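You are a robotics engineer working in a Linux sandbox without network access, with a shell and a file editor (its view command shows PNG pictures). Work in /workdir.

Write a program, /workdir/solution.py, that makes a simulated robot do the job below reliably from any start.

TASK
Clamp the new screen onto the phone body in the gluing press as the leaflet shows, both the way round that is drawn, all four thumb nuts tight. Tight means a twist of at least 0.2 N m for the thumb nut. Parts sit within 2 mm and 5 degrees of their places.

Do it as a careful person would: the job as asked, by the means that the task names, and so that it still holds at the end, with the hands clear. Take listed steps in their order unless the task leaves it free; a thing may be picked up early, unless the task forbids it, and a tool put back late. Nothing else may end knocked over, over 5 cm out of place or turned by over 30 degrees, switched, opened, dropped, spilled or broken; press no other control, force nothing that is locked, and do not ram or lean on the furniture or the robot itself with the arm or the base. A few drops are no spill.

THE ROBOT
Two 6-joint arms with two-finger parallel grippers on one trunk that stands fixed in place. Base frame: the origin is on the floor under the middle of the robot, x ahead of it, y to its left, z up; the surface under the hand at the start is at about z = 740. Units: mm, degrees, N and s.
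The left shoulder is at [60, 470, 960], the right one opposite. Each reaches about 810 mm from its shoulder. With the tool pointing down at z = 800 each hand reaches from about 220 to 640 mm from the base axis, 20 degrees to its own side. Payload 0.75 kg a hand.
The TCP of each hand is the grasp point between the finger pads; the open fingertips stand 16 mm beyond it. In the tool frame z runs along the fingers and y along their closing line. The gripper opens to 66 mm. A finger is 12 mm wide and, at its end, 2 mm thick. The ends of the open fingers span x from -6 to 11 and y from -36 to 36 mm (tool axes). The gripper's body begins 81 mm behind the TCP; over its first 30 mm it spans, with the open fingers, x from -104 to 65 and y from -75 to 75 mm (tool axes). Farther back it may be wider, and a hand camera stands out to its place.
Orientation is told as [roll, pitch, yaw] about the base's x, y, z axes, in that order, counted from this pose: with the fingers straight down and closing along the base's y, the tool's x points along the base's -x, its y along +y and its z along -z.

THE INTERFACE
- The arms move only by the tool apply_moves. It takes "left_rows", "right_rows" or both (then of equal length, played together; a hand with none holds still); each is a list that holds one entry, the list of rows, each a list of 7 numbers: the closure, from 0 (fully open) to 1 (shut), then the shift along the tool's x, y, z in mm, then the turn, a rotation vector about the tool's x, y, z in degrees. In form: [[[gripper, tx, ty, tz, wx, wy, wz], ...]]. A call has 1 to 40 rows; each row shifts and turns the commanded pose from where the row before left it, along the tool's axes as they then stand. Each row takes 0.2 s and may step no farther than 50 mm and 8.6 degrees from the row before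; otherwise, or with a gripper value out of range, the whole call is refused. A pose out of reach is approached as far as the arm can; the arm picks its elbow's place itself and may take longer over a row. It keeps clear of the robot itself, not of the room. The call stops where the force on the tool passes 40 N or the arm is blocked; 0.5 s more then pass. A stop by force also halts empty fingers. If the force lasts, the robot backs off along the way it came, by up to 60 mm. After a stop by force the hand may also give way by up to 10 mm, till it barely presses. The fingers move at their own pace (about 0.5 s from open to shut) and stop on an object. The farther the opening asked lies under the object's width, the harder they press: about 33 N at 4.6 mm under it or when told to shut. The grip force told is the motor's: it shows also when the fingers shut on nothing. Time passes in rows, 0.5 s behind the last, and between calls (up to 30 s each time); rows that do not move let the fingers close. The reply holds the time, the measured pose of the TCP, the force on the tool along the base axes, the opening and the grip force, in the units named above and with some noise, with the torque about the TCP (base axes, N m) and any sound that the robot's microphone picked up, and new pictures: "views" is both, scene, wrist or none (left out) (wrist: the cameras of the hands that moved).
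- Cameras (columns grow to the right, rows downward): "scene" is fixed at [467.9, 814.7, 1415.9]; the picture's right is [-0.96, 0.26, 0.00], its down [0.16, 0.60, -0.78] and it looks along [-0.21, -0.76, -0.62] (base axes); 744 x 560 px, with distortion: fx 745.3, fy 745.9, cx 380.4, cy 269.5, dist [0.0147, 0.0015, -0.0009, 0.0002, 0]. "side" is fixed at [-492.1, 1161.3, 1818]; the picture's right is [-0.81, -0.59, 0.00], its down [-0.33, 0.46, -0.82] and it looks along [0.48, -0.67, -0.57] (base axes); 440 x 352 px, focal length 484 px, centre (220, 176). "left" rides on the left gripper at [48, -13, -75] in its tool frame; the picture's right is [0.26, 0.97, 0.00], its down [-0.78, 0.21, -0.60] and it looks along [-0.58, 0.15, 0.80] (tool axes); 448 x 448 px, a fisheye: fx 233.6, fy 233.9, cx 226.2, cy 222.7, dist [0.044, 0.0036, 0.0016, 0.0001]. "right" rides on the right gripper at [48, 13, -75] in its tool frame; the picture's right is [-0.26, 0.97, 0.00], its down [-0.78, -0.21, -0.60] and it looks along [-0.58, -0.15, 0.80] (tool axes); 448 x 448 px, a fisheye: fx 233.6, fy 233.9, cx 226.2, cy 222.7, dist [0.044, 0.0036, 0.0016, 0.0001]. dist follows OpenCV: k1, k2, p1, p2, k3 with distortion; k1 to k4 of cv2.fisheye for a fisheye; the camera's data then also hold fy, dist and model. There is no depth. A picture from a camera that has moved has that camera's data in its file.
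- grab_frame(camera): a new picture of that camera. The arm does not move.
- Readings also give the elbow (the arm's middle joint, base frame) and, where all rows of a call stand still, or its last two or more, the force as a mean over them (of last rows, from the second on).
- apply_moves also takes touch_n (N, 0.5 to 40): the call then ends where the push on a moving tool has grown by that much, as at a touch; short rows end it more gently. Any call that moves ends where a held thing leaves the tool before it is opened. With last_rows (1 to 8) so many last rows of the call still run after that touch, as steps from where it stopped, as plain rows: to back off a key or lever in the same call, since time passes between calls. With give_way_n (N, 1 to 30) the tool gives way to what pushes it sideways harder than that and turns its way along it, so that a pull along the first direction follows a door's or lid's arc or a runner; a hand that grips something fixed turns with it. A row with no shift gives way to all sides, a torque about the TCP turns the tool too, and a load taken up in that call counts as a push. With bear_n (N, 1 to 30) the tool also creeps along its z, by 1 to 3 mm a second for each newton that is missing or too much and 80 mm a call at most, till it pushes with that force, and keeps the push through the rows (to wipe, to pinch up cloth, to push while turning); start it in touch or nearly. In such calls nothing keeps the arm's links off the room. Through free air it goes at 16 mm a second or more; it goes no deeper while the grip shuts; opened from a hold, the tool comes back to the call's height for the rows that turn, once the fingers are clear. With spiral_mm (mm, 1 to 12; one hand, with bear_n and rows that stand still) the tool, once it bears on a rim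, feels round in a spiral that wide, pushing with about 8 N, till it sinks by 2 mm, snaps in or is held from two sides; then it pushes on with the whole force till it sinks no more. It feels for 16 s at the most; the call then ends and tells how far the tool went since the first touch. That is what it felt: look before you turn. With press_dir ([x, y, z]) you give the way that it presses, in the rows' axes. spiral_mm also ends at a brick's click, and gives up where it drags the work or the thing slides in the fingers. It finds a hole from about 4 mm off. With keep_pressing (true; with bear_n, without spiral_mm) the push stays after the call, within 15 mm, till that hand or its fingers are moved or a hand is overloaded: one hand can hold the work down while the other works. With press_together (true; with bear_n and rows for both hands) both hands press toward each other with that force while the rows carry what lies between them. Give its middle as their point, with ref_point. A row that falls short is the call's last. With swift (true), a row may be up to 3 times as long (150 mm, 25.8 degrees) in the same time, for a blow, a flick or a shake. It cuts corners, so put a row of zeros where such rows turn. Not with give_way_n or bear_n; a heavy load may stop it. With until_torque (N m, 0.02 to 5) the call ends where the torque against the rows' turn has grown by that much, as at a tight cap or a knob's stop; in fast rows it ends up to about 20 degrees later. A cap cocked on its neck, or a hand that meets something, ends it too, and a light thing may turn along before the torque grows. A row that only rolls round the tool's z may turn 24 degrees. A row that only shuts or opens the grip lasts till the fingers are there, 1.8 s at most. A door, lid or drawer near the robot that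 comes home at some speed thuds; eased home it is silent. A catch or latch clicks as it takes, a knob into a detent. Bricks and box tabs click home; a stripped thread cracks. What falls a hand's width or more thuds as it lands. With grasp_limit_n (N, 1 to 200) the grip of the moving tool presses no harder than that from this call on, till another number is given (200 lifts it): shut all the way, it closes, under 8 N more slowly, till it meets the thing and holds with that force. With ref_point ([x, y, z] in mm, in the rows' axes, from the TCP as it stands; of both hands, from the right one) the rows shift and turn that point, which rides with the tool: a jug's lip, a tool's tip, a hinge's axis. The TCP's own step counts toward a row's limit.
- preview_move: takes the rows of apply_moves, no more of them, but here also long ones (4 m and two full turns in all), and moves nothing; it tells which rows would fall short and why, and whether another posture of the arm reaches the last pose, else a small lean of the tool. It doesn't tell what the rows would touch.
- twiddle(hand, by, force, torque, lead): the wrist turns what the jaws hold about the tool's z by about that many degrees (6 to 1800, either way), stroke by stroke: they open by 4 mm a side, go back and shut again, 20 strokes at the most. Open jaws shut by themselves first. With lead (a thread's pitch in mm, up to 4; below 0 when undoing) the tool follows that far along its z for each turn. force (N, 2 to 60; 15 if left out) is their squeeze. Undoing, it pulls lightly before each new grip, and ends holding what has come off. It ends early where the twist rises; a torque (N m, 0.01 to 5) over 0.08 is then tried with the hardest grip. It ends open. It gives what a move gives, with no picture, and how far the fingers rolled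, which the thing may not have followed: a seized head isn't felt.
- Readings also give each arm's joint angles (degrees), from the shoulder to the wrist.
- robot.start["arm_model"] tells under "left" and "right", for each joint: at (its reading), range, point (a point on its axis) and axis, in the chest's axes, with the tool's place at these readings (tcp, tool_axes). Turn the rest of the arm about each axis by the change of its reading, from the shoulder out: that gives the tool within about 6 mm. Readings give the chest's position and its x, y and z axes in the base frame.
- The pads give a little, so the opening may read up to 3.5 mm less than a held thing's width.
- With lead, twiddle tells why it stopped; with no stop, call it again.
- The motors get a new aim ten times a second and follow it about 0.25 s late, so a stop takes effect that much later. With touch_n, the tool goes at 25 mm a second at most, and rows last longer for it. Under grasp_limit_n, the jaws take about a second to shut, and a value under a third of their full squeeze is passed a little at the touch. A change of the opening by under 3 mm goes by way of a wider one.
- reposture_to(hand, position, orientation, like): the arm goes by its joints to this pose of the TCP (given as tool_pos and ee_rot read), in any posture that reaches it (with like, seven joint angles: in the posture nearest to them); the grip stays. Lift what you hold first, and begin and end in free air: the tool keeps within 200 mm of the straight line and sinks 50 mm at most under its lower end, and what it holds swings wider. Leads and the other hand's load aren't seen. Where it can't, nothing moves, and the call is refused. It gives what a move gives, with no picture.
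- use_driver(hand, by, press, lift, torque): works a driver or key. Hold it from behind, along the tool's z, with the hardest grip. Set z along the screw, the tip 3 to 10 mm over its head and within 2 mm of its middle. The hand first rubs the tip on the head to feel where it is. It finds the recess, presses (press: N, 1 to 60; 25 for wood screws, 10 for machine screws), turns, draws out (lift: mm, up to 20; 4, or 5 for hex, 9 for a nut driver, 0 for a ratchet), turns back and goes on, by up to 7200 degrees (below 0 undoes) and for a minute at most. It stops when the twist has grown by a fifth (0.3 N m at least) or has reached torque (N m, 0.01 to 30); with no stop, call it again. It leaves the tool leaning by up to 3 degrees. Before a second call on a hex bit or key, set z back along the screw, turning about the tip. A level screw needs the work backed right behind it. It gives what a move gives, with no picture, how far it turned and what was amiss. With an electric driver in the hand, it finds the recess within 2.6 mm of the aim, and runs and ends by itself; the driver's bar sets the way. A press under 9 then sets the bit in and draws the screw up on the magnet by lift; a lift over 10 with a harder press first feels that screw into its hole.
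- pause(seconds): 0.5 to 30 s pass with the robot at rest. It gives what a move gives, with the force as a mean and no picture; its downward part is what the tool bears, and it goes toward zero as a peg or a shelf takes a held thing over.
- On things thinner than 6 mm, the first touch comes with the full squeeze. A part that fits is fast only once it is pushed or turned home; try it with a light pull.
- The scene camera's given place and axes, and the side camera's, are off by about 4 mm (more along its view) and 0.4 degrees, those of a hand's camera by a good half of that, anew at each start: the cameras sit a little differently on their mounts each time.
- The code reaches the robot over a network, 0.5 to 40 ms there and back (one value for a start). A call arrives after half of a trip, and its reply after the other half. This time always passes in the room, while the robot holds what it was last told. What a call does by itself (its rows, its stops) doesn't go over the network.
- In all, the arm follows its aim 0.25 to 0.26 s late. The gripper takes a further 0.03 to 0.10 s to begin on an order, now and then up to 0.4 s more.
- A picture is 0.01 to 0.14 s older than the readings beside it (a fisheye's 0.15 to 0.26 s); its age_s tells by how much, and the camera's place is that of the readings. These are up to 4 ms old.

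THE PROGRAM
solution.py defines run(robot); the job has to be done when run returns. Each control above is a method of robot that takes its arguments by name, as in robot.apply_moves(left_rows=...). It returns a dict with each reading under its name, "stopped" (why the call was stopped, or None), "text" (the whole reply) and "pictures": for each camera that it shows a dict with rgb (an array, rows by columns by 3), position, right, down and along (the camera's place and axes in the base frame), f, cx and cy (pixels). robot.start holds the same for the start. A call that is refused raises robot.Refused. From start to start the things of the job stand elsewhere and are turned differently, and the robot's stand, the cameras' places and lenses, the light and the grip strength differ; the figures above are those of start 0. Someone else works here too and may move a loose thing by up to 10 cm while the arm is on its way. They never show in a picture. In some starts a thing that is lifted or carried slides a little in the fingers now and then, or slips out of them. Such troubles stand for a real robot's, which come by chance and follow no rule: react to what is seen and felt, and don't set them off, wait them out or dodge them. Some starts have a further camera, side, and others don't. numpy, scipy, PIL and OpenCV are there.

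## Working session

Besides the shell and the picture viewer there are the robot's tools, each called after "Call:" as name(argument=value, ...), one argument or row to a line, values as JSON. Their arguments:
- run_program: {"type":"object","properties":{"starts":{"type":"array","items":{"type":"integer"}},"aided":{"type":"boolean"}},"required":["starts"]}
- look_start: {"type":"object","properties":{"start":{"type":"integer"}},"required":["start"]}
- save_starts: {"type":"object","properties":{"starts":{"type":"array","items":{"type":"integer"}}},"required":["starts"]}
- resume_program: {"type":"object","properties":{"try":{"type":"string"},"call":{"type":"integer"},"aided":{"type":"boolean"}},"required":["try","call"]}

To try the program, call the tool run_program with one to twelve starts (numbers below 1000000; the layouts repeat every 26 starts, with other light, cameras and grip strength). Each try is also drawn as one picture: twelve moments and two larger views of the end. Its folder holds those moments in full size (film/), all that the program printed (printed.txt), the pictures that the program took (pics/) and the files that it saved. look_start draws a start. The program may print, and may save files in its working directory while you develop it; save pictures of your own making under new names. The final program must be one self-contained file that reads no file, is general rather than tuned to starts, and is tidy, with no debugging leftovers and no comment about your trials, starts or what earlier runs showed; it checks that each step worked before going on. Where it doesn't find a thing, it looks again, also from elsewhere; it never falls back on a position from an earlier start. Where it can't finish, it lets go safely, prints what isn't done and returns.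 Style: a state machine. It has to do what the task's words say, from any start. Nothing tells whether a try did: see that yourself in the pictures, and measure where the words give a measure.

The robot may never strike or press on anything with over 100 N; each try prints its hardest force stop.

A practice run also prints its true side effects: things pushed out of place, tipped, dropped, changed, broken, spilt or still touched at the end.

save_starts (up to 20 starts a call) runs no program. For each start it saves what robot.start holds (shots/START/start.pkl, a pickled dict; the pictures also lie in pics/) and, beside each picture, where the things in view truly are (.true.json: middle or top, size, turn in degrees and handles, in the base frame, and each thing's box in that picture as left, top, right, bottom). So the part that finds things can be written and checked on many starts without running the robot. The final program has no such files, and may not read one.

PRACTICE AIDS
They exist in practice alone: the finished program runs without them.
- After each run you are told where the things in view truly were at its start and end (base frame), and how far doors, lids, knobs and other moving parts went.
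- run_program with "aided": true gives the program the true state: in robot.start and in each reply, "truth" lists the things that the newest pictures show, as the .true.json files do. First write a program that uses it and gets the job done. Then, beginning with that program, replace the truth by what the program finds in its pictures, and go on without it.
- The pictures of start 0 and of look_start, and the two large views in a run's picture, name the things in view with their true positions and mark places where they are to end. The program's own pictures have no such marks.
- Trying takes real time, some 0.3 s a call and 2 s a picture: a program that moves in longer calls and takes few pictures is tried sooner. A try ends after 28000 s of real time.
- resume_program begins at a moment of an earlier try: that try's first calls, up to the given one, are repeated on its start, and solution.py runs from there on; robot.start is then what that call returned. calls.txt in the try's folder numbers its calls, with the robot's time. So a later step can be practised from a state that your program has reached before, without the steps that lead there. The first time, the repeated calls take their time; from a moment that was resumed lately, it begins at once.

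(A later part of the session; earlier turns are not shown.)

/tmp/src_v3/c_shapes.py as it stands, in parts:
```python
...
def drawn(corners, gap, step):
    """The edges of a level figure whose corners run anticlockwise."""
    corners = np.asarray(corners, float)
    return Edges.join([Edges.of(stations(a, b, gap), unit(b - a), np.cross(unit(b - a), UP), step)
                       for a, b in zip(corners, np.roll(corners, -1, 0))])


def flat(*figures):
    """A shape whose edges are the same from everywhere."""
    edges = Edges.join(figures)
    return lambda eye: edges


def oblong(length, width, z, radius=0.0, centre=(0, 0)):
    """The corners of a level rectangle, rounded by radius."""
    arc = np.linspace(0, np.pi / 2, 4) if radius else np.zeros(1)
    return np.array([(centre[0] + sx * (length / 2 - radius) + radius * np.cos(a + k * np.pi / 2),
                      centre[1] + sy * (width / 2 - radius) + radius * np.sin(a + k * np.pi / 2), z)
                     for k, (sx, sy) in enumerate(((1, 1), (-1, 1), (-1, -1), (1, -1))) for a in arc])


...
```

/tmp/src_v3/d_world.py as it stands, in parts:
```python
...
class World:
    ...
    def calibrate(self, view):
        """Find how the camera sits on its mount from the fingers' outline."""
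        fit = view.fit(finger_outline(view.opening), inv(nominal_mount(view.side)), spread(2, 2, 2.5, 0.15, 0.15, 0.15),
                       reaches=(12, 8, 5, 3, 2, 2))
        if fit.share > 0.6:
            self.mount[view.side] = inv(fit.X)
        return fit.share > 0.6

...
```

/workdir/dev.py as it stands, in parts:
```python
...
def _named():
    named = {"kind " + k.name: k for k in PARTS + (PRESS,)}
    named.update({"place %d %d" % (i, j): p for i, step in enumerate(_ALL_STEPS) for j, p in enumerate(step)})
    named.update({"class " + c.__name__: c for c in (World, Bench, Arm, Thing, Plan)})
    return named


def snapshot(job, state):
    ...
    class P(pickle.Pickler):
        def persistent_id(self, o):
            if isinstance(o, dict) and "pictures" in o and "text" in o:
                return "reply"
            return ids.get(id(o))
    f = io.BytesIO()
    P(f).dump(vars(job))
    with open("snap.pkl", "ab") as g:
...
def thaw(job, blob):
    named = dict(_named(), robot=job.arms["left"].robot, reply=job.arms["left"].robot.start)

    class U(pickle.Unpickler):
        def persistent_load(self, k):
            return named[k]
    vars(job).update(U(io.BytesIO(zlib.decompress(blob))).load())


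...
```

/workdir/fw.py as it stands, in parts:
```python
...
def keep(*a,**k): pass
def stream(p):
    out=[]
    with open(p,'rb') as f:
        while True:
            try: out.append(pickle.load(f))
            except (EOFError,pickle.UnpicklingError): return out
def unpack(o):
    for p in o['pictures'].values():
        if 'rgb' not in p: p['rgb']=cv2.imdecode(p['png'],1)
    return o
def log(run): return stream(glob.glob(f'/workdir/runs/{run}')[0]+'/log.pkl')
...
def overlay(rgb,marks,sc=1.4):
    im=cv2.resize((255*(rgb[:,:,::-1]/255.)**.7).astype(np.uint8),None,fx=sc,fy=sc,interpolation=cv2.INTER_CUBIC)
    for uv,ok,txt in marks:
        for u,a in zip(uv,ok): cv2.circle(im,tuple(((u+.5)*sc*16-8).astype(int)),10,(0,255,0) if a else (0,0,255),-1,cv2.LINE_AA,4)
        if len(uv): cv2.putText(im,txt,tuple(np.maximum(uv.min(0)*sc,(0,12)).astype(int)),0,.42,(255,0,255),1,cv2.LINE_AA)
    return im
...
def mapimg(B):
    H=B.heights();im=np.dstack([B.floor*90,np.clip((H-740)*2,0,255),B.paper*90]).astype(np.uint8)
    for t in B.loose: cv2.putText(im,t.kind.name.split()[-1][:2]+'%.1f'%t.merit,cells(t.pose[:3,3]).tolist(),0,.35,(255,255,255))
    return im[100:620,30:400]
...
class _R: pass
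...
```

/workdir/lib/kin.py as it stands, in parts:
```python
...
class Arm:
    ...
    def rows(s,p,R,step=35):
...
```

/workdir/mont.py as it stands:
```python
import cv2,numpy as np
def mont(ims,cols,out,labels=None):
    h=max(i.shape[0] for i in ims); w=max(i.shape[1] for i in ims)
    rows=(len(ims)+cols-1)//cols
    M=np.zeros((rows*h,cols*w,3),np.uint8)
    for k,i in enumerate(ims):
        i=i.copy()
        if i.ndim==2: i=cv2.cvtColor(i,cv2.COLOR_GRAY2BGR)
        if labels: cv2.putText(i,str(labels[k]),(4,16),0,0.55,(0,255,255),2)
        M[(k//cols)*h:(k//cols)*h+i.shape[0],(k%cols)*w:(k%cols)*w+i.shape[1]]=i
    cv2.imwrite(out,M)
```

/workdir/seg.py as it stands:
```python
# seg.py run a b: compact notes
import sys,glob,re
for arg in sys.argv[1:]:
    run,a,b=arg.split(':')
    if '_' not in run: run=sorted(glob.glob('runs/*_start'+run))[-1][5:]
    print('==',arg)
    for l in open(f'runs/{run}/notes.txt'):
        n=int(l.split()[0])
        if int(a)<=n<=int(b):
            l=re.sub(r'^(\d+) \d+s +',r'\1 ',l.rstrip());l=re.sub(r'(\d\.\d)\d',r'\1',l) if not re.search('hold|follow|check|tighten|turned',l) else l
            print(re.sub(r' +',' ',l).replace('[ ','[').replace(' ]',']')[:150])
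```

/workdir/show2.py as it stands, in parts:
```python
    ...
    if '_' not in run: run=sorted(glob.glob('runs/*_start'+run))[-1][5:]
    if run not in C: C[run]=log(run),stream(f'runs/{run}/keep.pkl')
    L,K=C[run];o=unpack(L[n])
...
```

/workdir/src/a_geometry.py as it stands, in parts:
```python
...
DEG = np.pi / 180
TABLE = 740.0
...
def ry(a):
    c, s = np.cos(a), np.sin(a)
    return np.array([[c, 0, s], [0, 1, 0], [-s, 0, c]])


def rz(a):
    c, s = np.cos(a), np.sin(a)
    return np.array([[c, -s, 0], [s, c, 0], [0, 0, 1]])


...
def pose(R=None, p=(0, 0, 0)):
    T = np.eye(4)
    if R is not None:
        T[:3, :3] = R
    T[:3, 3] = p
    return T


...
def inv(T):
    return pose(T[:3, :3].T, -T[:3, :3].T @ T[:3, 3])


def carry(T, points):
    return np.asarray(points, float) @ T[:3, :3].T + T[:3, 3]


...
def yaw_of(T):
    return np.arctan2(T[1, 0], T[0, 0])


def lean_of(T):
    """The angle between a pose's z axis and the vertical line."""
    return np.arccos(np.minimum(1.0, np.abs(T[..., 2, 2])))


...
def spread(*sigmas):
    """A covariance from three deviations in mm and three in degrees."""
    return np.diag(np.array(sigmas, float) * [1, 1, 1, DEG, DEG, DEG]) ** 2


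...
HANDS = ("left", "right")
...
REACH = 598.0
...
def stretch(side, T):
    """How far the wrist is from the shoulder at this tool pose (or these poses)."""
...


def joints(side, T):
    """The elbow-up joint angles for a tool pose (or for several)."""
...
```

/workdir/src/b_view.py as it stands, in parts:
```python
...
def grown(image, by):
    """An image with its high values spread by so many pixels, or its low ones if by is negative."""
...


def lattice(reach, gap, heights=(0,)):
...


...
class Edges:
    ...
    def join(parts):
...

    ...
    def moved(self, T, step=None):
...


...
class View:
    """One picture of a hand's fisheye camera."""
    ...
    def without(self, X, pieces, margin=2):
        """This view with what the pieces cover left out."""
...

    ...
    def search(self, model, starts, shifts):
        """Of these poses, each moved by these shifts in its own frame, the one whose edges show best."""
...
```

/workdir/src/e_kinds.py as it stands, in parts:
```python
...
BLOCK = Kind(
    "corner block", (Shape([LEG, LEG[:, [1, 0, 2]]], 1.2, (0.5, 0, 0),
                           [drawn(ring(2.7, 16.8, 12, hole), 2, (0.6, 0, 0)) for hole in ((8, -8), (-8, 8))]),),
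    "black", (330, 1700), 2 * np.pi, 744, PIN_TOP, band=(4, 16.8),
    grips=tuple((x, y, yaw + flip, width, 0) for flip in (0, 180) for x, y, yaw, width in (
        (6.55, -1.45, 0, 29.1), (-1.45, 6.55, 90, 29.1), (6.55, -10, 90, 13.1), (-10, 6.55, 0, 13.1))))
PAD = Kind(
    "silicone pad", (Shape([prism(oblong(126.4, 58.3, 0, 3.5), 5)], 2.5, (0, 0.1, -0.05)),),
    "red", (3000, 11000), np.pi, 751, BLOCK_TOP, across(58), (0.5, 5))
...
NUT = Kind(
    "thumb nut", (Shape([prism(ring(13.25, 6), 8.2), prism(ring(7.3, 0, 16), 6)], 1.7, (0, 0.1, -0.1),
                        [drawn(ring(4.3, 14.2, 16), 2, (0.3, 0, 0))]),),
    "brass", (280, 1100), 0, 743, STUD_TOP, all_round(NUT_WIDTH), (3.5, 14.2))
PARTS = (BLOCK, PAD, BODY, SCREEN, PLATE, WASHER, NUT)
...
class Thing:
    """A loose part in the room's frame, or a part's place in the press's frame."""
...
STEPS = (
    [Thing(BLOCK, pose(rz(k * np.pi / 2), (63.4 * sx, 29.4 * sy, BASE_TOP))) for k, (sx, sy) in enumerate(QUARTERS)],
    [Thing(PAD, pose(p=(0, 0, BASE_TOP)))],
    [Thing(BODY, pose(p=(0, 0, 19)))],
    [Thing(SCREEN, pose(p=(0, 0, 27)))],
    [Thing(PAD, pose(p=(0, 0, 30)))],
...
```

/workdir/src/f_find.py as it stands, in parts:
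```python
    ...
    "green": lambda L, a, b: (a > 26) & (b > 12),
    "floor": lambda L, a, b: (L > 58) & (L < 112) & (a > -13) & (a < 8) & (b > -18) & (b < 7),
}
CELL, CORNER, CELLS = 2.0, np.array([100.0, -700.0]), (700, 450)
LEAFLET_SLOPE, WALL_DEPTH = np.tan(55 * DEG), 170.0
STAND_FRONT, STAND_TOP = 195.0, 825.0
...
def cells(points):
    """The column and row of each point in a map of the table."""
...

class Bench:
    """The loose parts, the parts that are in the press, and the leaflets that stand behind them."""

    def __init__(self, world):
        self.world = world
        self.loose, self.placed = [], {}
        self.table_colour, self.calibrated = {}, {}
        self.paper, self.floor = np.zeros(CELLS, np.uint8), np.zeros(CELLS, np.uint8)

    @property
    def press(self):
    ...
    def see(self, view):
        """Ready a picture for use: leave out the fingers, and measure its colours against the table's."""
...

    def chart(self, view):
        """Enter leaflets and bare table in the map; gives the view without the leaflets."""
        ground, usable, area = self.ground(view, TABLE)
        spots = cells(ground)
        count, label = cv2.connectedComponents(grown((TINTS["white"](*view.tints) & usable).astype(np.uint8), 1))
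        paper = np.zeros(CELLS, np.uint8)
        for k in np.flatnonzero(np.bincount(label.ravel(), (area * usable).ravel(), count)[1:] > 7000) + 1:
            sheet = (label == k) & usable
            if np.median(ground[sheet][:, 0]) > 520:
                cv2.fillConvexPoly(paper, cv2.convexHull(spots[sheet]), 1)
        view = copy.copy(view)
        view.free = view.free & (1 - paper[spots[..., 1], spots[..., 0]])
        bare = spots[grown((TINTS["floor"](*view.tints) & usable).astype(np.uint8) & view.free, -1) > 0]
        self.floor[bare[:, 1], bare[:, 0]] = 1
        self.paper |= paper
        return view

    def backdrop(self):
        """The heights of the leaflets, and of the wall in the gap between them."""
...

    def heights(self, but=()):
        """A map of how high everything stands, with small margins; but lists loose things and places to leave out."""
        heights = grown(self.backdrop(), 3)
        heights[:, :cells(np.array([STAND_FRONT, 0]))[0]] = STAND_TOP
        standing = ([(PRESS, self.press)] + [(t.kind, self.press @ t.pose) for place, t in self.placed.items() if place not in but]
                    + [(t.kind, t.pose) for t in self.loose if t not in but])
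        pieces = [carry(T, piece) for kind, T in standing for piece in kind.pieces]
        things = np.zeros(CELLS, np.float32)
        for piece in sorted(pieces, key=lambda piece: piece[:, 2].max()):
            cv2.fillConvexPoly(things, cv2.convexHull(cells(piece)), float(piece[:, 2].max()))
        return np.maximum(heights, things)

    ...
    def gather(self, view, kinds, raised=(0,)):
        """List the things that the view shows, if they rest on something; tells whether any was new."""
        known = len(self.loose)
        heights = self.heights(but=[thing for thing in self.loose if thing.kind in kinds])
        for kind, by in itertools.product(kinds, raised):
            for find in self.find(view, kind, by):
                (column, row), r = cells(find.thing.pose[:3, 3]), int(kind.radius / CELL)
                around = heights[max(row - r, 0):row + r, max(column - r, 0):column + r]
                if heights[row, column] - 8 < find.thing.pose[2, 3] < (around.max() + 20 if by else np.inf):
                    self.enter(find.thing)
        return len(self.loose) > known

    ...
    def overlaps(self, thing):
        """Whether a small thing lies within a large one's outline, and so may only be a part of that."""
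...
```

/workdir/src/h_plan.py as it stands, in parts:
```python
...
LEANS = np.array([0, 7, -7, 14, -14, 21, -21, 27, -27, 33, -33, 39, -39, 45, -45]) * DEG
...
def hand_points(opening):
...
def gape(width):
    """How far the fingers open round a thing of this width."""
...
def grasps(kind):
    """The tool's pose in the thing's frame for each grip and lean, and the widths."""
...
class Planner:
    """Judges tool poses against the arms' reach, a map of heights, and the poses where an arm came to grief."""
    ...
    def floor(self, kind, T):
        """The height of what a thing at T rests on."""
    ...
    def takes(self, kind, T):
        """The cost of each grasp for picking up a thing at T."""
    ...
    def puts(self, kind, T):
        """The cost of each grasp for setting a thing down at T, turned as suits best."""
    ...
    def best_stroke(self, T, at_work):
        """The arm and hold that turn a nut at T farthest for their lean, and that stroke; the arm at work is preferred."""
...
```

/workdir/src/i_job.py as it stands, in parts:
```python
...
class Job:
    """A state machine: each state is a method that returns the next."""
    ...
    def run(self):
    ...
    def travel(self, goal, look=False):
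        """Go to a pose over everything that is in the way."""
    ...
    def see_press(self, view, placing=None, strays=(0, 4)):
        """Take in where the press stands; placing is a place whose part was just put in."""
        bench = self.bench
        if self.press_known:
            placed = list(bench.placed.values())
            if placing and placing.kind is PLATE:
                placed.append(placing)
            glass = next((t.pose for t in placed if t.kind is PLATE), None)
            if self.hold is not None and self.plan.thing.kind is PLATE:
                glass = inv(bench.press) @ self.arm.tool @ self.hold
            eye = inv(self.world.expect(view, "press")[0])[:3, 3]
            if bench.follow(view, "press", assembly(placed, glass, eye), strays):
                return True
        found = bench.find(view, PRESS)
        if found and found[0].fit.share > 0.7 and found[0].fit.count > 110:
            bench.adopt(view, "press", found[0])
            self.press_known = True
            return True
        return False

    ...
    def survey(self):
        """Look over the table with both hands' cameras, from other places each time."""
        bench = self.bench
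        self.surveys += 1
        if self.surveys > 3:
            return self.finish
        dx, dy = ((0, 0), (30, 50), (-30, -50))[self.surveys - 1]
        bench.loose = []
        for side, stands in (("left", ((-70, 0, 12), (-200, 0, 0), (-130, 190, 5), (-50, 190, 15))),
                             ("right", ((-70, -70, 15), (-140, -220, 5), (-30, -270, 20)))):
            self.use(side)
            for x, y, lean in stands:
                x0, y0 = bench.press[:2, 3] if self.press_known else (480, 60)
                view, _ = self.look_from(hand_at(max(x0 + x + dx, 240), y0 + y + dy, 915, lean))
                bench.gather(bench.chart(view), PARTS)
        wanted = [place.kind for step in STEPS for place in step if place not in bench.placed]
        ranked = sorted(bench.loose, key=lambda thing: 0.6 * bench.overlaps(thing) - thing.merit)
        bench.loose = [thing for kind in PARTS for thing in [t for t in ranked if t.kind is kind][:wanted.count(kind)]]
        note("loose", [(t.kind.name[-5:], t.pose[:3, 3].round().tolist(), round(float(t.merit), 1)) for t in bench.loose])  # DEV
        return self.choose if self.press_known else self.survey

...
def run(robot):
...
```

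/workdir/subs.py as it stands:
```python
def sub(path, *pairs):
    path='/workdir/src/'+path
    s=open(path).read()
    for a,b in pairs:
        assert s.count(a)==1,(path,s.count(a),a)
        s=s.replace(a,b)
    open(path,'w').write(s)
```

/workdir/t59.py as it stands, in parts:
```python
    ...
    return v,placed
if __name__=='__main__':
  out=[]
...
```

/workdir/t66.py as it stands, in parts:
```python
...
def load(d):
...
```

View /workdir/v/s.png

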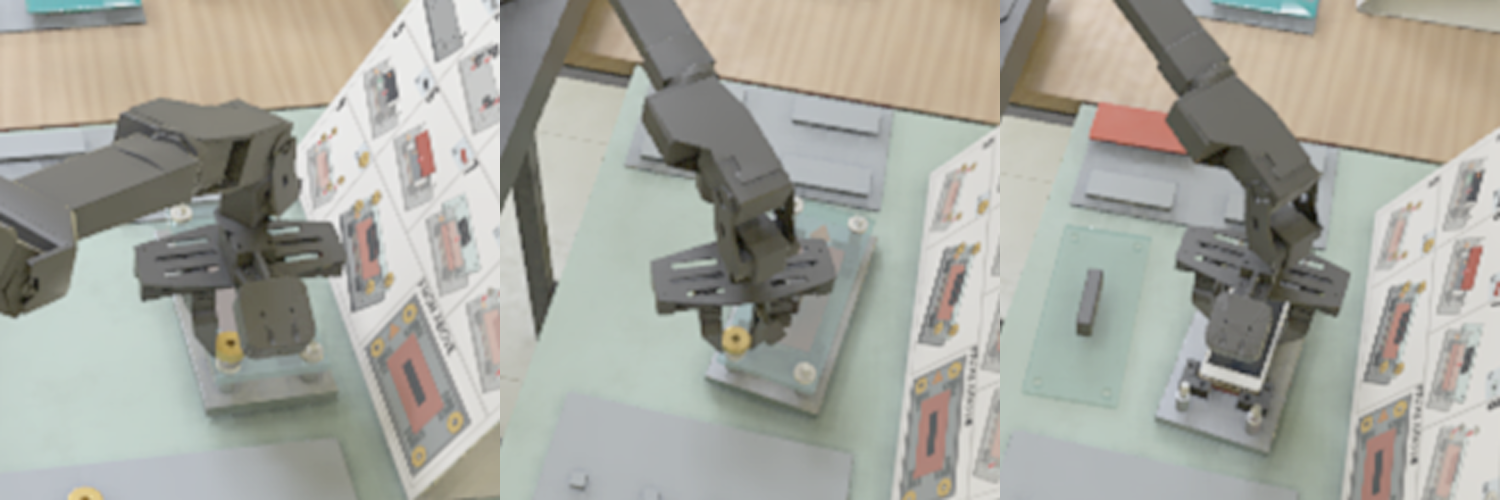

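```bash
cd /workdir; cp -r src /tmp/src_v4; python - <<'E'
from subs import sub
s=open('src/f_find.py').read()
a=s.index('    def chart(self, view):');b=s.index('    def heights(self, but=()):')
s=s[:a]+'''    def chart(self, view):
        """Take in where the leaflets stand, and map their heights."""
        camera = self.world.camera(view)
        row, column = np.indices(CELLS)
        ground = np.dstack([CORNER + CELL * np.dstack([column, row]), np.full(CELLS, TABLE)])
        self.backdrop = np.full(CELLS, TABLE - 5, np.float32)
        for leaflet in self.leaflets:
            leaflet.sight(view, camera, self.press[:3, 3])
            depth, lane, _ = np.moveaxis(carry(inv(leaflet.pose), ground), -1, 0)
            under = (depth > 0) & ((np.abs(lane) < LEAFLET_WIDTH / 2) | (depth > TABLE_DEPTH))
            self.backdrop[under] = np.maximum(self.backdrop, TABLE + depth * np.tan(leaflet.slope))[under]

'''+s[b:]
open('src/f_find.py','w').write(s)
sub('f_find.py',
('''    "floor": lambda L, a, b: (L > 58) & (L < 112) & (a > -13) & (a < 8) & (b > -18) & (b < 7),
''',''),
('''LEAFLET_SLOPE, WALL_DEPTH = np.tan(55 * DEG), 170.0''','''LEAFLET_WIDTH, TABLE_DEPTH = 416.0, 190.0'''),
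('''class Bench:
''','''class Leaflet:
    """A tent card behind the work; its frame is at the middle of its foot, with x pointing back."""

    def __init__(self, slope, aside):
        self.slope, self.aside = slope, aside
        self.pose, self.sightings = None, []
        sheet, raised = oblong(330, LEAFLET_WIDTH, 0, centre=(165, 0)), pose(ry(-slope))
        edges = drawn(sheet, 8, (-0.15, 0.35, 0.2))
        self.corners, self.model = carry(raised, sheet), flat(edges[edges.point[:, 0] < 270].moved(raised))

    def sight(self, view, camera, press):
        """Look for it behind the press; its pose is the median of all sightings."""
        guess = pose(p=press + (85, self.aside, 0))
        X0 = inv(camera) @ guess
        X = view.search(self.model, [X0 @ pose(rz(a * DEG)) for a in (-2, 0, 2)], lattice(90, 4))
        fit = view.fit(self.model, X0, spread(50, 50, 1.5, 0.4, 0.4, 1.5), X)
        if fit.share > 0.55 and fit.count > 30 and np.linalg.eigvalsh(fit.info[:2, :2])[0] > 0.5:
            T = camera @ fit.X
            self.sightings.append((*T[:2, 3], yaw_of(T)))
        x, y, yaw = np.median(self.sightings or [(*guess[:2, 3], 0)], axis=0)
        self.pose = pose(rz(yaw), (x, y, TABLE))


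class Bench:
'''),
('''        self.paper, self.floor = np.zeros(CELLS, np.uint8), np.zeros(CELLS, np.uint8)
''','''        self.leaflets = Leaflet(62.8 * DEG, 0), Leaflet(60 * DEG, -560)
        self.backdrop = np.full(CELLS, TABLE - 5, np.float32)
'''),
('''heights = grown(self.backdrop(), 3)''','''heights = grown(self.backdrop, 1)'''),
('''        known = len(self.loose)
''','''        known, back = len(self.loose), inv(self.world.camera(view))
        for leaflet in self.leaflets:
            view = view.without(back @ leaflet.pose, [leaflet.corners], 1)
'''))
sub('i_job.py',('''                bench.gather(bench.chart(view), PARTS)
''','''                if self.press_known:
                    bench.chart(view)
                    bench.gather(view, PARTS)
'''))
sub('../fw.py',('B.floor*90,','H*0,'),(',B.paper*90',',H*0'))
sub('../dev.py',('(World, Bench, Arm, Thing, Plan)','(World, Bench, Arm, Thing, Plan, Leaflet)'),
('''            if isinstance(o, dict) and "pictures" in o and "text" in o:
                return "reply"
''','''            if isinstance(o, dict) and "pictures" in o and "text" in o:
                return "reply"
            if getattr(o, "__name__", "") == "<lambda>":
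                return "lambda"
'''),('''named = dict(_named(), robot''','''named = dict(_named(), **{"lambda": None}, robot'''))
E
cat > t76.py <<'E'
exec(open('fw.py').read())
from multiprocessing import Pool
LP=pickle.load(open('/tmp/leaf.pkl','rb'))
def one(run):
    L=log(run);r=_R();r.start=unpack(L[0]);J=Job(r);W=J.world;B=J.bench
    for h in HANDS: B.calibrated[h]=W.calibrate(View(h,unpack(L[0])))
    n=0;t0=time.time()
    for o in L[1:13]:
        for h in HANDS:
            if h in o['pictures'] and n<7:
                n+=1;v=View(h,unpack(o));W.travel(h,v.read);v=B.see(v);J.see_press(v,strays=(0,4,12));B.chart(v);B.gather(v,PARTS)
    a,b=B.leaflets;f=lambda l:' '.join('%.0f,%.0f'%(s[0]-l.pose[0,3],s[1]-l.pose[1,3]) for s in l.sightings)
    print(run[4:],'%.0fs'%(time.time()-t0),np.r_[a.pose[:2,3],yaw_of(a.pose)/DEG]-LP[run[4:]],f(a),'| nb',(inv(a.pose)@b.pose)[:2,3]+(0,416),'%.1f'%(yaw_of(b.pose)/DEG),f(b),[sum(t.kind is k for t in B.loose) for k in PARTS],flush=True)
    pickle.dump((W,B.backdrop,[l.pose for l in B.leaflets],[(t.kind.name,t.pose,t.merit) for t in B.loose]),open(f'/tmp/bench_{run[4:]}.pkl','wb'))
runs=[r[5:] for r in sorted(glob.glob('runs/018*'))]+['014_start13','014_start21','014_start8']
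with Pool(2) as p: p.map(one,runs)
E
python t76.py
```

```text
start0 51s [ 0.56  0.77 -0.11] 0,4 -1,1 -2,1 1,-2 0,-3 -0,-1 | nb [   1.45 -170.66] 0.4 0,-1 -0,1 [5, 3, 1, 1, 1, 4, 4]
start12 58s [ 0.34  1.61 -0.76] 0,16 -4,0 -6,-3 -9,-3 1,-2 4,0 1,0 | nb [   6.22 -169.2 ] 0.8 0,0 [6, 2, 1, 1, 1, 4, 4]
start1 57s [-1.65  0.96 -0.78] 0,7 -1,2 -4,-1 -5,-1 4,0 3,-0 3,2 | nb [   5.42 -132.3 ] 0.5 -2,-1 2,1 [5, 2, 1, 1, 1, 4, 4]
start16 61s [-0.23  1.25 -0.53] -5,0 3,4 0,0 -1,0 0,-4 -2,-4 1,-0 | nb [   8.55 -153.77] 0.0 0,0 [4, 2, 1, 1, 1, 4, 4]
start2 54s [1.78 6.76 0.79] 0,0 4,6 0,3 1,3 -3,-10 -1,-8 -5,-7 | nb [  -9.88 -173.94] 0.2 0,0 [7, 3, 1, 1, 1, 4, 4]
start24 52s [-1.82  0.97 -0.48] 1,2 -2,-0 -3,0 1,-0 -1,-0 4,7 | nb [   8.03 -161.83] 0.4 0,0 [5, 2, 1, 1, 1, 4, 4]
start3 64s [-3.2   0.76 -0.52] -4,-1 0,0 -2,-2 -4,-3 6,0 6,0 5,2 | nb [   7.23 -168.22] 1.2 0,0 [5, 2, 1, 1, 1, 4, 4]
start20 75s [ 0.8   0.37 -0.14] -4,-1 1,8 -2,5 -2,4 0,-2 2,-2 0,0 | nb [  -0.35 -168.41] 0.2 0,0 [4, 2, 1, 1, 1, 4, 4]
start7 57s [-1.79 -0.67  0.47] 5,-5 -2,-0 -1,0 -3,-5 1,0 2,2 | nb [  -2.06 -167.02] -0.3 0,0 [4, 3, 1, 1, 1, 4, 4]
start4 62s [-0.12  0.46 -0.33] -1,-1 0,3 -3,1 -3,-1 1,-2 2,0 2,0 | nb [   3.08 -168.24] 0.1 0,0 [7, 2, 1, 1, 1, 4, 4]
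start9 52s [-1.27  0.69  0.34] 5,2 2,5 -2,-2 -3,-4 0,0 | nb [  -1.85 -165.46] -0.8 0,0 [3, 3, 1, 1, 1, 4, 4]
start5 58s [1.08 1.54 0.13] 0,0 3,5 5,3 0,7 -2,-1 -0,-3 -2,-2 | nb [  -2.52 -169.09] -0.6 0,0 [5, 3, 1, 1, 1, 4, 4]
start13 53s [-4.65  1.38 -0.4 ] -0,-1 0,0 4,-0 -0,1 6,6 | nb [   9.35 -162.01] 0.8 0,0 [4, 2, 1, 1, 1, 4, 4]
start8 52s [-0.01 -4.56 -1.27] 0,8 1,8 -2,-3 3,-1 -0,0 | nb [  14.56 -205.89] -0.0 0,0 [4, 2, 1, 1, 1, 4, 5]
start21 47s [ 0.58 -0.76 -0.33] -4,-2 -2,2 -3,2 0,-1 0,-1 0,2 0,0 | nb [  14.14 -150.01] 0.6 -1,-1 1,1 [5, 2, 1, 1, 1, 4, 4]
```

```bash
cd /workdir; grep -h loose runs/018_start9/notes.txt | head -1 | cut -c1-200; cat > t77.py <<'E'
exec(open('fw.py').read())
K={k.name:k for k in PARTS}
def load(f):
    W,bd,lp,loose=pickle.load(open(f,'rb'));B=Bench(W);B.backdrop=bd
    for l,p in zip(B.leaflets,lp): l.pose=p
    B.loose=[Thing(K[n],T,m) for n,T,m in loose]
    wanted=[p.kind for s in STEPS for p in s]
    ranked = sorted(B.loose, key=lambda thing: 0.6 * B.overlaps(thing) - thing.merit)
    B.loose=[thing for kind in PARTS for thing in [t for t in ranked if t.kind is kind][:wanted.count(kind)]]
    return W,B
if __name__=='__main__':
  for f in sorted(glob.glob('/tmp/bench_*.pkl')):
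    W,B=load(f);out=[];mis={h:[] for h in HANDS}
    for step in STEPS:
        kind=step[0].kind
        for t in [t for t in B.loose if t.kind is kind]:
            c=Planner(W,B.heights([t]),mis).takes(kind,t.pose).min()
            if c>3 or t.merit<1.2: out.append('take %s %s m%.1f tilt%.0f %.1f'%(kind.name[-5:],t.pose[:2,3].round(),t.merit,lean_of(t.pose)/DEG,c))
        P=Planner(W,B.heights(),mis)
        for p in step:
            c=P.puts(kind,B.press@p.pose).min()
            if c>3: out.append('put %s %s %.1f'%(kind.name[-5:],p.pose[:2,3].round(),c))
        if kind is NUT:
            st=[P.best_stroke(B.press@p.pose,'left') for p in step];out.append('strokes '+' '.join('%d/%.0f'%(len(s[2]),lean_of(s[1])/DEG) for s in st))
        B.loose=[t for t in B.loose if t.kind is not kind or (kind is PAD and step is STEPS[1])]
        for p in step: B.placed[p]=Thing(kind,p.pose)
    print(f[11:-4],'; '.join(out),flush=True)
E
time python t77.py
```

```text
11 73s loose [('block', [379.0, -18.0, 742.0], 1.8), ('block', [540.0, 9.0, 742.0], 1.7), ('block', [309.0, -10.0, 742.0], 1.7), ('block', [461.0, -1.0, 742.0], 1.7), ('e pad', [511.0, 426.0, 750.0], 
start0 take b nut [ 686. -228.] m1.6 tilt0 3.3; strokes 14/21 44/0 44/0 44/0
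start1 take block [ 643. -273.] m1.6 tilt0 3.4; strokes 20/7 44/0 44/0 44/0
start12 strokes 44/0 19/14 44/0 44/0
start13 strokes 18/14 44/0 44/0 44/0
start16 strokes 44/0 44/0 44/0 44/0
start2 strokes 15/21 44/0 44/0 44/0
start20 strokes 44/0 16/14 44/0 44/0
start21 strokes 21/7 44/0 44/0 44/0
start24 take b nut [ 647. -223.] m1.5 tilt0 5.5; take b nut [ 661. -162.] m1.5 tilt0 inf; strokes 22/7 44/0 44/0 44/0
start3 strokes 19/7 44/0 44/0 44/0
start4 put block [63. 29.] 3.4; strokes 14/27 44/0 44/0 44/0
start5 put block [63. 29.] 4.4; put b nut [92. 34.] 3.2; strokes 14/33 44/0 44/0 18/14
start7 take block [ 657. -221.] m1.6 tilt0 4.5; take b nut [568. -55.] m1.5 tilt41 inf; strokes 13/27 44/0 44/0 19/14
start8 strokes 44/0 44/0 20/14 44/0
start9 strokes 18/21 44/0 44/0 44/0
real	0m43.028s
user	0m38.134s
sys	0m2.994s
```

```bash
cd /workdir; cat > t78.py <<'E'
__name__='x';exec(open('t77.py').read())
def why(s,xy,kind,alone=True):
    W,B=load(f'/tmp/bench_start{s}.pkl');t=min((t for t in B.loose if t.kind is kind),key=lambda t:np.hypot(*(t.pose[:2,3]-xy)))
    P=Planner(W,B.heights(B.loose if alone else [t]),{h:[] for h in HANDS});poses,widths=grasps(kind);poses=t.pose@poses;side='right'
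    q=joints(side,poses)-W.error[side][:6];far=stretch(side,poses);fl=P.floor(kind,t.pose);rows=[]
    for k in range(len(poses)):
        pts=hand_points(gape(widths[k]));h=np.where(P.tight>fl+1,P.tight,0)
        p=carry(poses[k],pts);c_=cells(p);c=p[:,2]-h[c_[:,1],c_[:,0]]
        ok=(far[k]<REACH)&(abs(q[k,3])<100*DEG)&(abs(q[k,5])<165*DEG)&(abs(q[k,4]-70*DEG)<48*DEG)
        if far[k]<REACH+30: rows.append((c.min(),ok,kind.grips[k//len(LEANS)][2:4],round(LEANS[k%len(LEANS)]/DEG),round(far[k]),(q[k]/DEG).round(),pts[c.argmin()].round(),p[c.argmin()].round()))
    print(s,t.pose[:3,3],t.pose[:3,2],fl)
    for r in sorted(rows,key=lambda r:-r[0])[:7]: print('  %.1f'%r[0],*r[1:])
why(24,(661,-162),NUT);why(7,(568,-55),NUT)
W,B=load('/tmp/bench_start9.pkl');print([t.pose[:2,3] for t in B.loose if t.kind is BLOCK])
st=pickle.load(open('shots/0/start.pkl','rb'));print([(j['range']) for j in st['arm_model']['right']['joints']] if 'joints' in st['arm_model']['right'] else st['arm_model']['right'])
E
python t78.py
```

```text
24 [ 661.02 -162.38  741.  ] [ 0. -0.  1.] 740.9890492939941
  1.6 False (15, 26.5) -45 533 [ 31.  57.  68. -49.  15.  54.] [-22.  75. -78.] [ 595. -102.  831.]
  0.2 False (195, 26.5) 45 531 [  31.   57.   69.  -50.   14. -124.] [ 22. -75. -78.] [ 593. -103.  830.]
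  -14.7 True (195, 26.5) 39 546 [  31.   59.   62.  -28.   22. -146.] [ 22. -75. -78.] [ 602. -101.  834.]
  -17.4 True (15, 26.5) -39 547 [ 31.  59.  62. -28.  23.  33.] [-22.  75. -78.] [ 603. -100.  836.]
  -18.7 False (210, 26.5) 21 599 [ 27.  72.  29.  -3.  58. 176.] [ 22. -75. -78.] [ 613. -104.  842.]
  -26.7 True (195, 26.5) 33 563 [  30.   61.   55.  -18.   33. -156.] [ 22. -75. -78.] [611. -98. 838.]
  -27.1 True (30, 26.5) -27 580 [27. 65. 45. -2. 43. -5.] [  10.  -78. -120.] [ 641. -264.  864.]
7 [568.12 -54.82 741.  ] [0.65 0.08 0.75] 736.2263443021434
  -5.7 False (210, 26.5) 45 626 [  34.   79.   12.   17.   79. -173.] [ 68.  32. -72.] [651. -79. 828.]
  -23.2 False (225, 26.5) 45 627 [ 31.  81.  12.  28.  79. 171.] [ 68.  32. -72.] [657. -77. 822.]
  -57.6 False (30, 26.5) -45 628 [34. 79. 12. 17. 79.  7.] [-104.  -28.  -81.] [683. -62. 842.]
[array([378.58, -17.66]), array([539.94,   9.16]), array([461.33,  -1.44])]
{'at': [42.5, 14.45, 0.0, 80.75, 0.02, 85.75, 42.19], 'range': [[-175.0, 175.0], [-104.0, 70.0], [0.0, 0.0], [2.0, 178.0], [-175.0, 175.0], [-105.0, 126.0], [-175.0, 175.0]], 'point': [[60.0, -470.0, -48.1], [60.0, -470.0, 0.0], [60.0, -470.0, 0.0], [157.7, -380.5, 275.6], [304.6, -245.9, 257.5], [378.0, -178.6, 248.4], [376.7, -179.8, 143.7]], 'axis': [[0.0, 0.0, 1.0], [-0.6756, 0.7373, 0.0], [0.0, 0.0, 0.0], [-0.6756, 0.7373, 0.0], [0.7343, 0.6728, -0.0907], [-0.6755, 0.7373, 0.0003], [-0.0125, -0.011, -0.9999]], 'slides': [False, False, False, False, False, False, False], 'tcp': [375.6, -180.8, 48.7], 'tool_axes': [[-0.9999, -0.0046, 0.0117], [-0.0047, 0.9999, -0.0109], [-0.0117, -0.011, -0.9999]]}
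```

```bash
cd /workdir; cat > t79.py <<'E'
exec(open('fw.py').read())
W,bd,lp,loose=pickle.load(open('/tmp/bench_start9.pkl','rb'));B=Bench(W)
V=pickle.load(open('/tmp/sv_018_start9.pkl','rb'))[0];ims=[]
for v,C in V[1:]:
    for l,p in zip(B.leaflets,lp): v=v.without(inv(C)@p,[l.corners],1)
    im=v.lens['rgb'][...,::-1].copy();im[v.free==0]//=3;ims.append(im)
cv2.imwrite('v/s.png',np.vstack([np.hstack(ims[:3]),np.hstack(ims[3:])]))
print([(n,T[:2,3].round(),round(m,1)) for n,T,m in loose])
E
python t79.py; python seg.py 9:0:12 | cut -c1-100
```

```text
[('silicone pad', array([360., 424.]), np.float64(1.7)), ('screen', array([359., 333.]), np.float64(1.7)), ('pressure plate', array([349., 156.]), np.float64(1.6)), ('silicone pad', array([511., 426.]), np.float64(1.7)), ('phone body', array([511., 335.]), np.float64(1.3)), ('corner block', array([379., -18.]), np.float64(1.8)), ('corner block', array([461.,  -1.]), np.float64(1.7)), ('silicone pad', array([ 446., -459.]), np.float64(0.9)), ('washer', array([389., -63.]), np.float64(1.6)), ('washer', array([323., -61.]), np.float64(1.6)), ('thumb nut', array([ 377., -158.]), np.float64(1.7)), ('thumb nut', array([ 320., -148.]), np.float64(1.7)), ('corner block', array([540.,   9.]), np.float64(1.7)), ('washer', array([457., -62.]), np.float64(1.6)), ('washer', array([523., -63.]), np.float64(1.6)), ('thumb nut', array([ 499., -157.]), np.float64(1.7)), ('thumb nut', array([ 619., -164.]), np.float64(1.6))]
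== 9:0:12
0 STATE begin
2 STATE survey
7 follow press 0.97 215 [-3.39 0.1 -1.47 0.38 0.16 -0.49]
9 follow press 0.91 190 [-11.53 1.98 8.85 0.07 2.5 -1.39]
10 follow press 0.96 64 [0.28 -3.62 -1.44 0.03 -0.12 0.24]
11 follow press 1.00 87 [-0.35 2.73 0.9 0. 0.08 -0.38]
11 loose [('block', [379.0, -18.0, 742.0], 1.8), ('block', [540.0, 9.0, 742.0], 1.7), ('block', [309
11 STATE choose
11 plan corner block [378.5 -17.6 742.] left cost 0.2 lean 0 width 29 place [-63.4 29.4]
11 STATE approach
```

View /workdir/v/s.png

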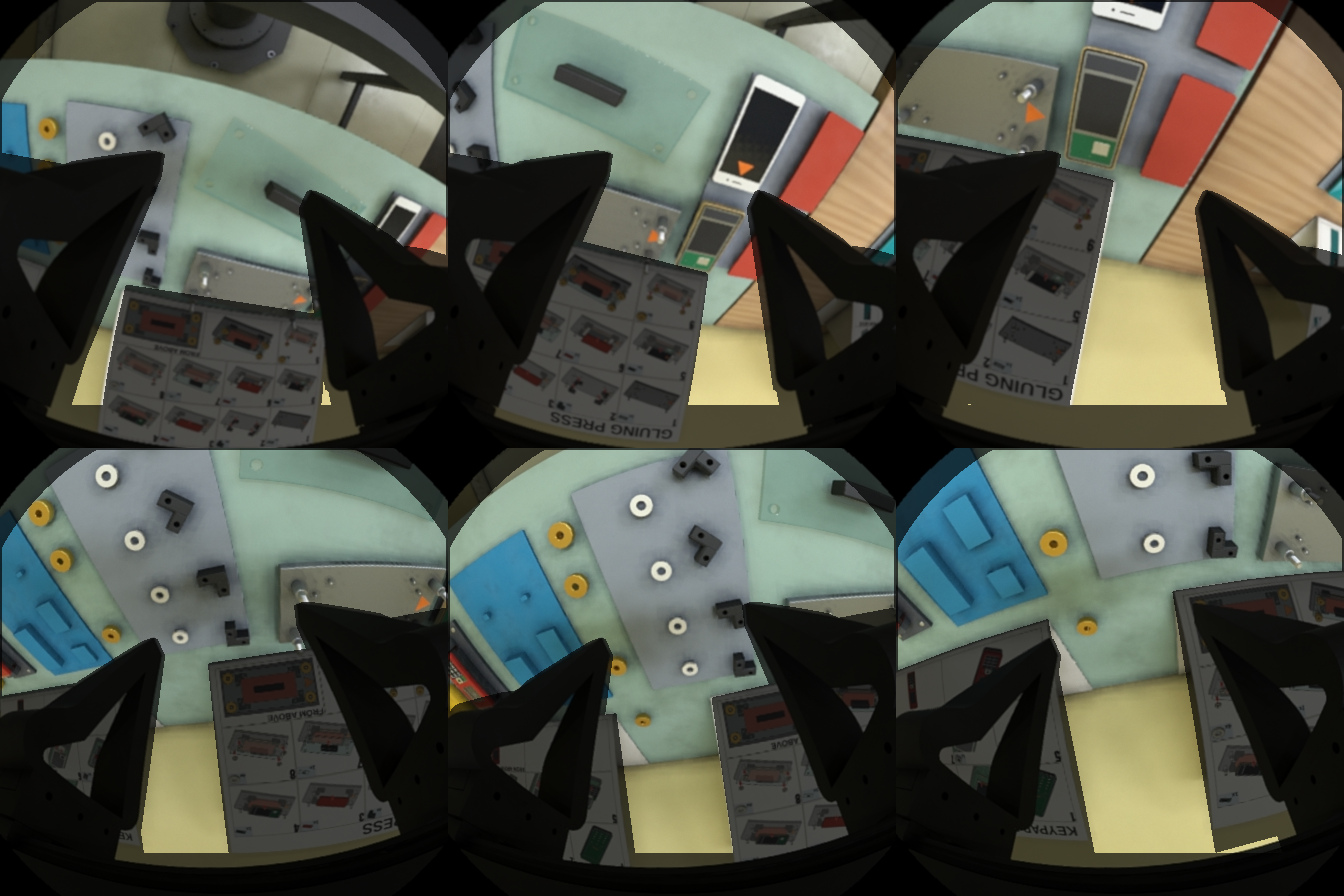

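```bash
cd /workdir; python - <<'E'
from subs import sub
sub('f_find.py',('def chart(self, view):\n        """Take in where the leaflets stand, and map their heights."""','def chart(self, view, work):\n        """Take in where the leaflets stand behind this point of the table, and map their heights."""'),
('leaflet.sight(view, camera, self.press[:3, 3])','leaflet.sight(view, camera, work)'),
('def sight(self, view, camera, press):\n        """Look for it behind the press;','def sight(self, view, camera, work):\n        """Look for it behind this point;'),
('guess = pose(p=press + (85, self.aside, 0))','guess = pose(p=(work[0] + 85, work[1] + self.aside, TABLE))'))
sub('i_job.py',('''                if self.press_known:
                    bench.chart(view)
                    bench.gather(view, PARTS)
''','''                bench.chart(view, bench.press[:2, 3] if self.press_known else (x0, y0))
                bench.gather(view, PARTS)
'''))
sub('../t76.py',('B.chart(v);','B.chart(v,B.press[:2,3] if J.press_known else (480,60));'))
E
python seg.py 12:353:372 0:713:728; python - <<'E'
exec(open('/workdir/fw.py').read())
for run,ns in (('018_start12',range(364,370)),('018_start0',range(719,724)),('018_start16',range(158,161)),('018_start20',(143,144,178,179)),('018_start9',(194,195))):
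    L=log(run)
    for n in ns:
        o=L[n];kw=o['call'][1];side='left' if 'left_rows' in kw else 'right';rows=kw.get(side+'_rows',[[]])[0]
        print(run[4:],n,o['call'][0],len(rows),'max step %.0f'%max([np.linalg.norm(r[1:4]) for r in rows]+[0]),kw.get('grasp_limit_n'),o[side+'_tool_pos'],o[side+'_opening'],o[side+'_gripper_force'],(o['stopped'] or '')[:90],[l for l in o['text'].split('\n') if 'sound' in l or 'thud' in l])
E
```

```text
== 12:353:372
353 STATE check
353 follow press 0.60 108 [-0.22 -0.04 0.69 0.01 0.17 0.1]
353 check washer 0.88 30 [0.35 -0.32 0.11 0.33 0.14 -0.]
353 STATE choose
353 plan washer [524.6 -248.8 752.4] right cost 0.1 lean 0 width 20 place [92. -34.3]
353 STATE approach
354 found off by [-4.0 -0.6 1.0] lean 0
354 plan washer [520.5 -249.4 753.4] right cost 0.1 lean 0 width 20 place [92. -34.3]
354 STATE grasp
355 follow washer 1.00 48 [-0.32 0.21 -0.59 -0. -0.09 0.01]
356 aim 0 [3.1 1.1 0. 0.6 -1.1 -0.1] height 7.0
357 aim 1 [0.8 0.0 0. 0.1 -0.2 -0.1] height 5.3
357 lower: left 5.3 pushed 0.0 [-0.9 -1.0]
358 lower: left 0.6 pushed 0.0 [1.0 -0.1]
359 gripped 17.5 [1.0 -0.1 -0.5 0.1 -0.1 -0.1]
360 hold washer 0.46 22 [0.64 2.32 0.85 -0.88 -0.9 -0.]
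360 overhang 0.9
360 STATE insert
361 hold washer 0.49 24 [0.06 -0.05 0.01 -0.74 -0.87 -0.01]
361 follow press 0.88 137 [0.22 -0.09 0.43 -0.03 0.21 0.09]
362 hold washer 0.37 18 [0.23 0.37 0.45 0.14 -0.79 -0.03]
362 follow press 0.80 122 [-0.18 -0.35 -0.31 -0.04 -0.02 0.13]
362 aim 0 [2.1 1.2 0. 0.6 -0.5 0.3] height 8.1
363 aim 1 [1.3 0.7 0. 0.4 -0.2 0.1] height 6.3
364 aim 2 [0.3 0.2 0. 0.1 -0.0 -0.0] height 5.9
364 lower: left 9.9 pushed 0.0 [-0.8 -1.0]
365 lower: left 6.5 pushed 0.0 [-0.9 -0.8]
366 lower: left 2.4 pushed 0.0 [0.1 0.3]
367 lower: left 2.3 pushed 2.0 [0.2 0.2]
368 stopped stopped in row 2 (right hand): the held thing left the tool; the commanded pose is now the measured one
368 TROUBLE the right arm was stopped: stopped in row 2 (right hand): the held thing left the tool; the commanded pose is now the measured one
368 STATE recover
372 STATE seek
== 0:713:728
713 STATE choose
713 plan thumb nut [477.2 -261.5 741.] right cost 7.1 lean 0 width 26 spot [306.4 3.4]
713 STATE approach
715 found off by [-0.5 2.6 -2.6] lean 0
715 plan thumb nut [476.7 -258.8 738.3] right cost 7.1 lean 0 width 26 spot [306.4 3.4]
715 STATE grasp
716 follow thumb nut 0.89 66 [-0.57 -0.33 -0.05 0.05 -0.25 -0.03]
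717 aim 0 [5.6 1.6 0. 0.4 -1.0 -0.1] height 6.2
718 aim 1 [0.3 -0.0 0. -0.2 0.2 0.0] height 4.2
718 lower: left 4.2 pushed 0.0 [-1.2 -1.]
719 lower: left 1.0 pushed 0.0 [0.6 -0.1]
720 lower: left -0.4 pushed 0.0 [1.0 0.3]
721 gripped 24.0 [0.9 0.3 0.3 -0.2 0.1 0.2]
722 TROUBLE the thumb nut is not in the fingers
722 STATE recover
723 stopped stopped in row 1 (right hand): the held thing left the tool; the commanded pose is now the measured one
723 TROUBLE the right arm was stopped: stopped in row 1 (right hand): the held thing left the tool; the commanded pose is now the measured one
723 STATE recover
727 STATE seek
728 follow press 1.00 29 [0.71 0.62 -0.35 0. -0.05 0.22]
728 STATE choose
728 plan thumb nut [472.4 -260.7 741.] right cost 7.1 lean 0 width 26 spot [306.4 3.4]
728 STATE approach
start12 364 apply_moves 2 max step 0 None [452.6, -125.0, 816.9] 17.5 11.9  []
start12 365 apply_moves 2 max step 3 None [452.8, -125.2, 813.5] 17.5 11.1  []
start12 366 apply_moves 2 max step 1 None [451.8, -126.3, 809.5] 17.5 11.6  []
start12 367 apply_moves 2 max step 1 None [451.7, -126.2, 809.4] 17.5 11.0  []
start12 368 apply_moves 2 max step 1 None [449.1, -127.7, 803.7] 7.1 8.9 stopped in row 2 (right hand): the held thing left the tool; the commanded pose is now the []
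start12 369 apply_moves 1 max step 0 14 [448.8, -127.9, 803.7] 6.7 27.9  ['heard: thud']
start0 719 apply_moves 2 max step 3 None [471.6, -262.3, 758.9] 40.0 0.1  []
start0 720 apply_moves 2 max step 1 None [471.3, -262.8, 757.5] 40.0 0.0  []
start0 721 apply_moves 1 max step 0 200.0 [470.6, -263.4, 756.7] 24.0 33.1  []
start0 722 apply_moves 4 max step 18 None [468.9, -264.3, 782.6] 0.1 26.1  []
start0 723 apply_moves 1 max step 0 200.0 [469.7, -263.9, 782.7] 0.1 26.0 stopped in row 1 (right hand): the held thing left the tool; the commanded pose is now the []
start16 158 apply_moves 1 max step 0 200.0 [461.9, 180.6, 768.8] 57.4 32.6  []
start16 159 apply_moves 4 max step 24 None [462.1, 181.1, 793.8] 57.4 33.1  []
start16 160 apply_moves 22 max step 22 None [455.7, 28.7, 818.6] 0.2 24.3 stopped in row 20 (left hand): the held thing left the tool; the commanded pose is now the []
start20 143 apply_moves 31 max step 4 None [522.6, 217.1, 795.0] 57.2 33.1  []
start20 144 apply_moves 3 max step 23 None [522.9, 217.5, 795.2] 0.2 24.7 stopped in row 2 (left hand): the held thing left the tool; the commanded pose is now the  []
start20 178 apply_moves 4 max step 22 None [369.4, 131.5, 794.5] 56.9 33.1  []
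start20 179 apply_moves 19 max step 27 None [456.1, 17.3, 810.7] 0.0 24.3 stopped in row 14 (left hand): the held thing left the tool; the commanded pose is now the []
start9 194 apply_moves 4 max step 16 None [361.7, 426.5, 797.2] 56.6 25.8  []
start9 195 apply_moves 19 max step 30 None [515.1, 176.8, 812.8] 0.0 20.7 stopped in row 18 (left hand): the held thing left the tool; the commanded pose is now the []
```

```bash
cd /workdir; python - <<'E'
exec(open('fw.py').read())
ims=[]
for run,ns in (('018_start12',(360,361,362)),('018_start24',(None,))):
    L=log(run);K=stream(f'runs/{run}/keep.pkl')
    if ns==(None,): ns=[n for n in range(319,330) if L[n]['pictures']][:3]
    for n in ns:
        o=unpack(L[n]);side=[s for s in o['pictures']][0];p=o['pictures'][side]
        marks=[(*d['marks'],'') for t,k,d in K if k==n and t=='trace']
        im=overlay(p['rgb'],marks,5);u=[d['marks'][0].mean(0) for t,k,d in K if k==n and t=='trace' and d['what']=='hold'][0]*5
        im=im[int(u[1])-220:int(u[1])+280,int(u[0])-250:int(u[0])+250].copy();cv2.putText(im,'%s %d'%(run[9:],n),(5,20),0,.7,(0,255,255),2);ims.append(im)
cv2.imwrite('v/s.png',np.vstack([np.hstack(ims[:3]),np.hstack(ims[3:])]))
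E
python seg.py 24:318:337
```

```text
== 24:318:337
318 lower: left -1.8 pushed 0.0 [-0.2 -0.5]
319 gripped 18.3 [-0.2 -0.5 1.7 0.0 -0.2 0.0]
320 hold washer 1.00 48 [0.02 -0.19 0.7 0.02 0.85 0.06]
320 overhang 3.9
320 STATE insert
321 hold washer 0.94 46 [-0.24 -0.02 0.21 -0.55 -0.05 -0.14]
321 follow press 0.80 143 [-0.01 0.54 0.49 0.01 0.04 -0.01]
322 hold washer 0.90 44 [-0.19 -0.03 0.23 -0.23 0.12 -0.05]
322 follow press 0.78 104 [0.08 -0.73 -0.01 0.06 0.09 0.06]
322 aim 0 [2.0 2.8 0. 1.3 -0.5 0.2] height 5.0
323 aim 1 [0.9 0.5 0. 0.5 -0.4 0.1] height 2.9
324 aim 2 [-0.5 1.3 0. 0.5 -0.4 0.1] height 1.0
325 aim 3 [-1.1 0.7 0. 0.5 -0.4 0.1] height 1.6
326 aim 4 [-2.1 -0.6 0. 0.2 -0.1 0.1] height -0.6
326 lower: left 3.4 pushed 0.0 [-1.9 -0.5]
327 lower: left 2.8 pushed 2.3 [-2.2 -1.0]
328 lower: left 1.2 pushed 3.8 [-1.7 -1.6]
329 lower: left 0.7 pushed 7.2 [-1.7 -1.7]
329 lower: left 6.0 pushed 0.0 [-1.7 -1.7]
330 lower: left 5.5 pushed 3.5 [-1.4 -1.7]
331 lower: left 2.4 pushed 0.0 [-1.0 -1.5]
332 lower: left 2.4 pushed 2.0 [-1.1 -1.6]
333 lower: left 2.4 pushed 5.0 [-1.0 -1.4]
334 lower: left 2.3 pushed 8.9 [-1.0 -1.4]
334 seated [-1.0 -1.4 -4.6 0.1 -0.1 -0.1]
337 STATE check
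337 follow press 0.79 130 [0.08 0.22 0.18 -0.16 -0.05 0.05]
337 check washer 0.12 4 [-0.13 0.33 4.95 -0.11 -0.08 -0.]
```

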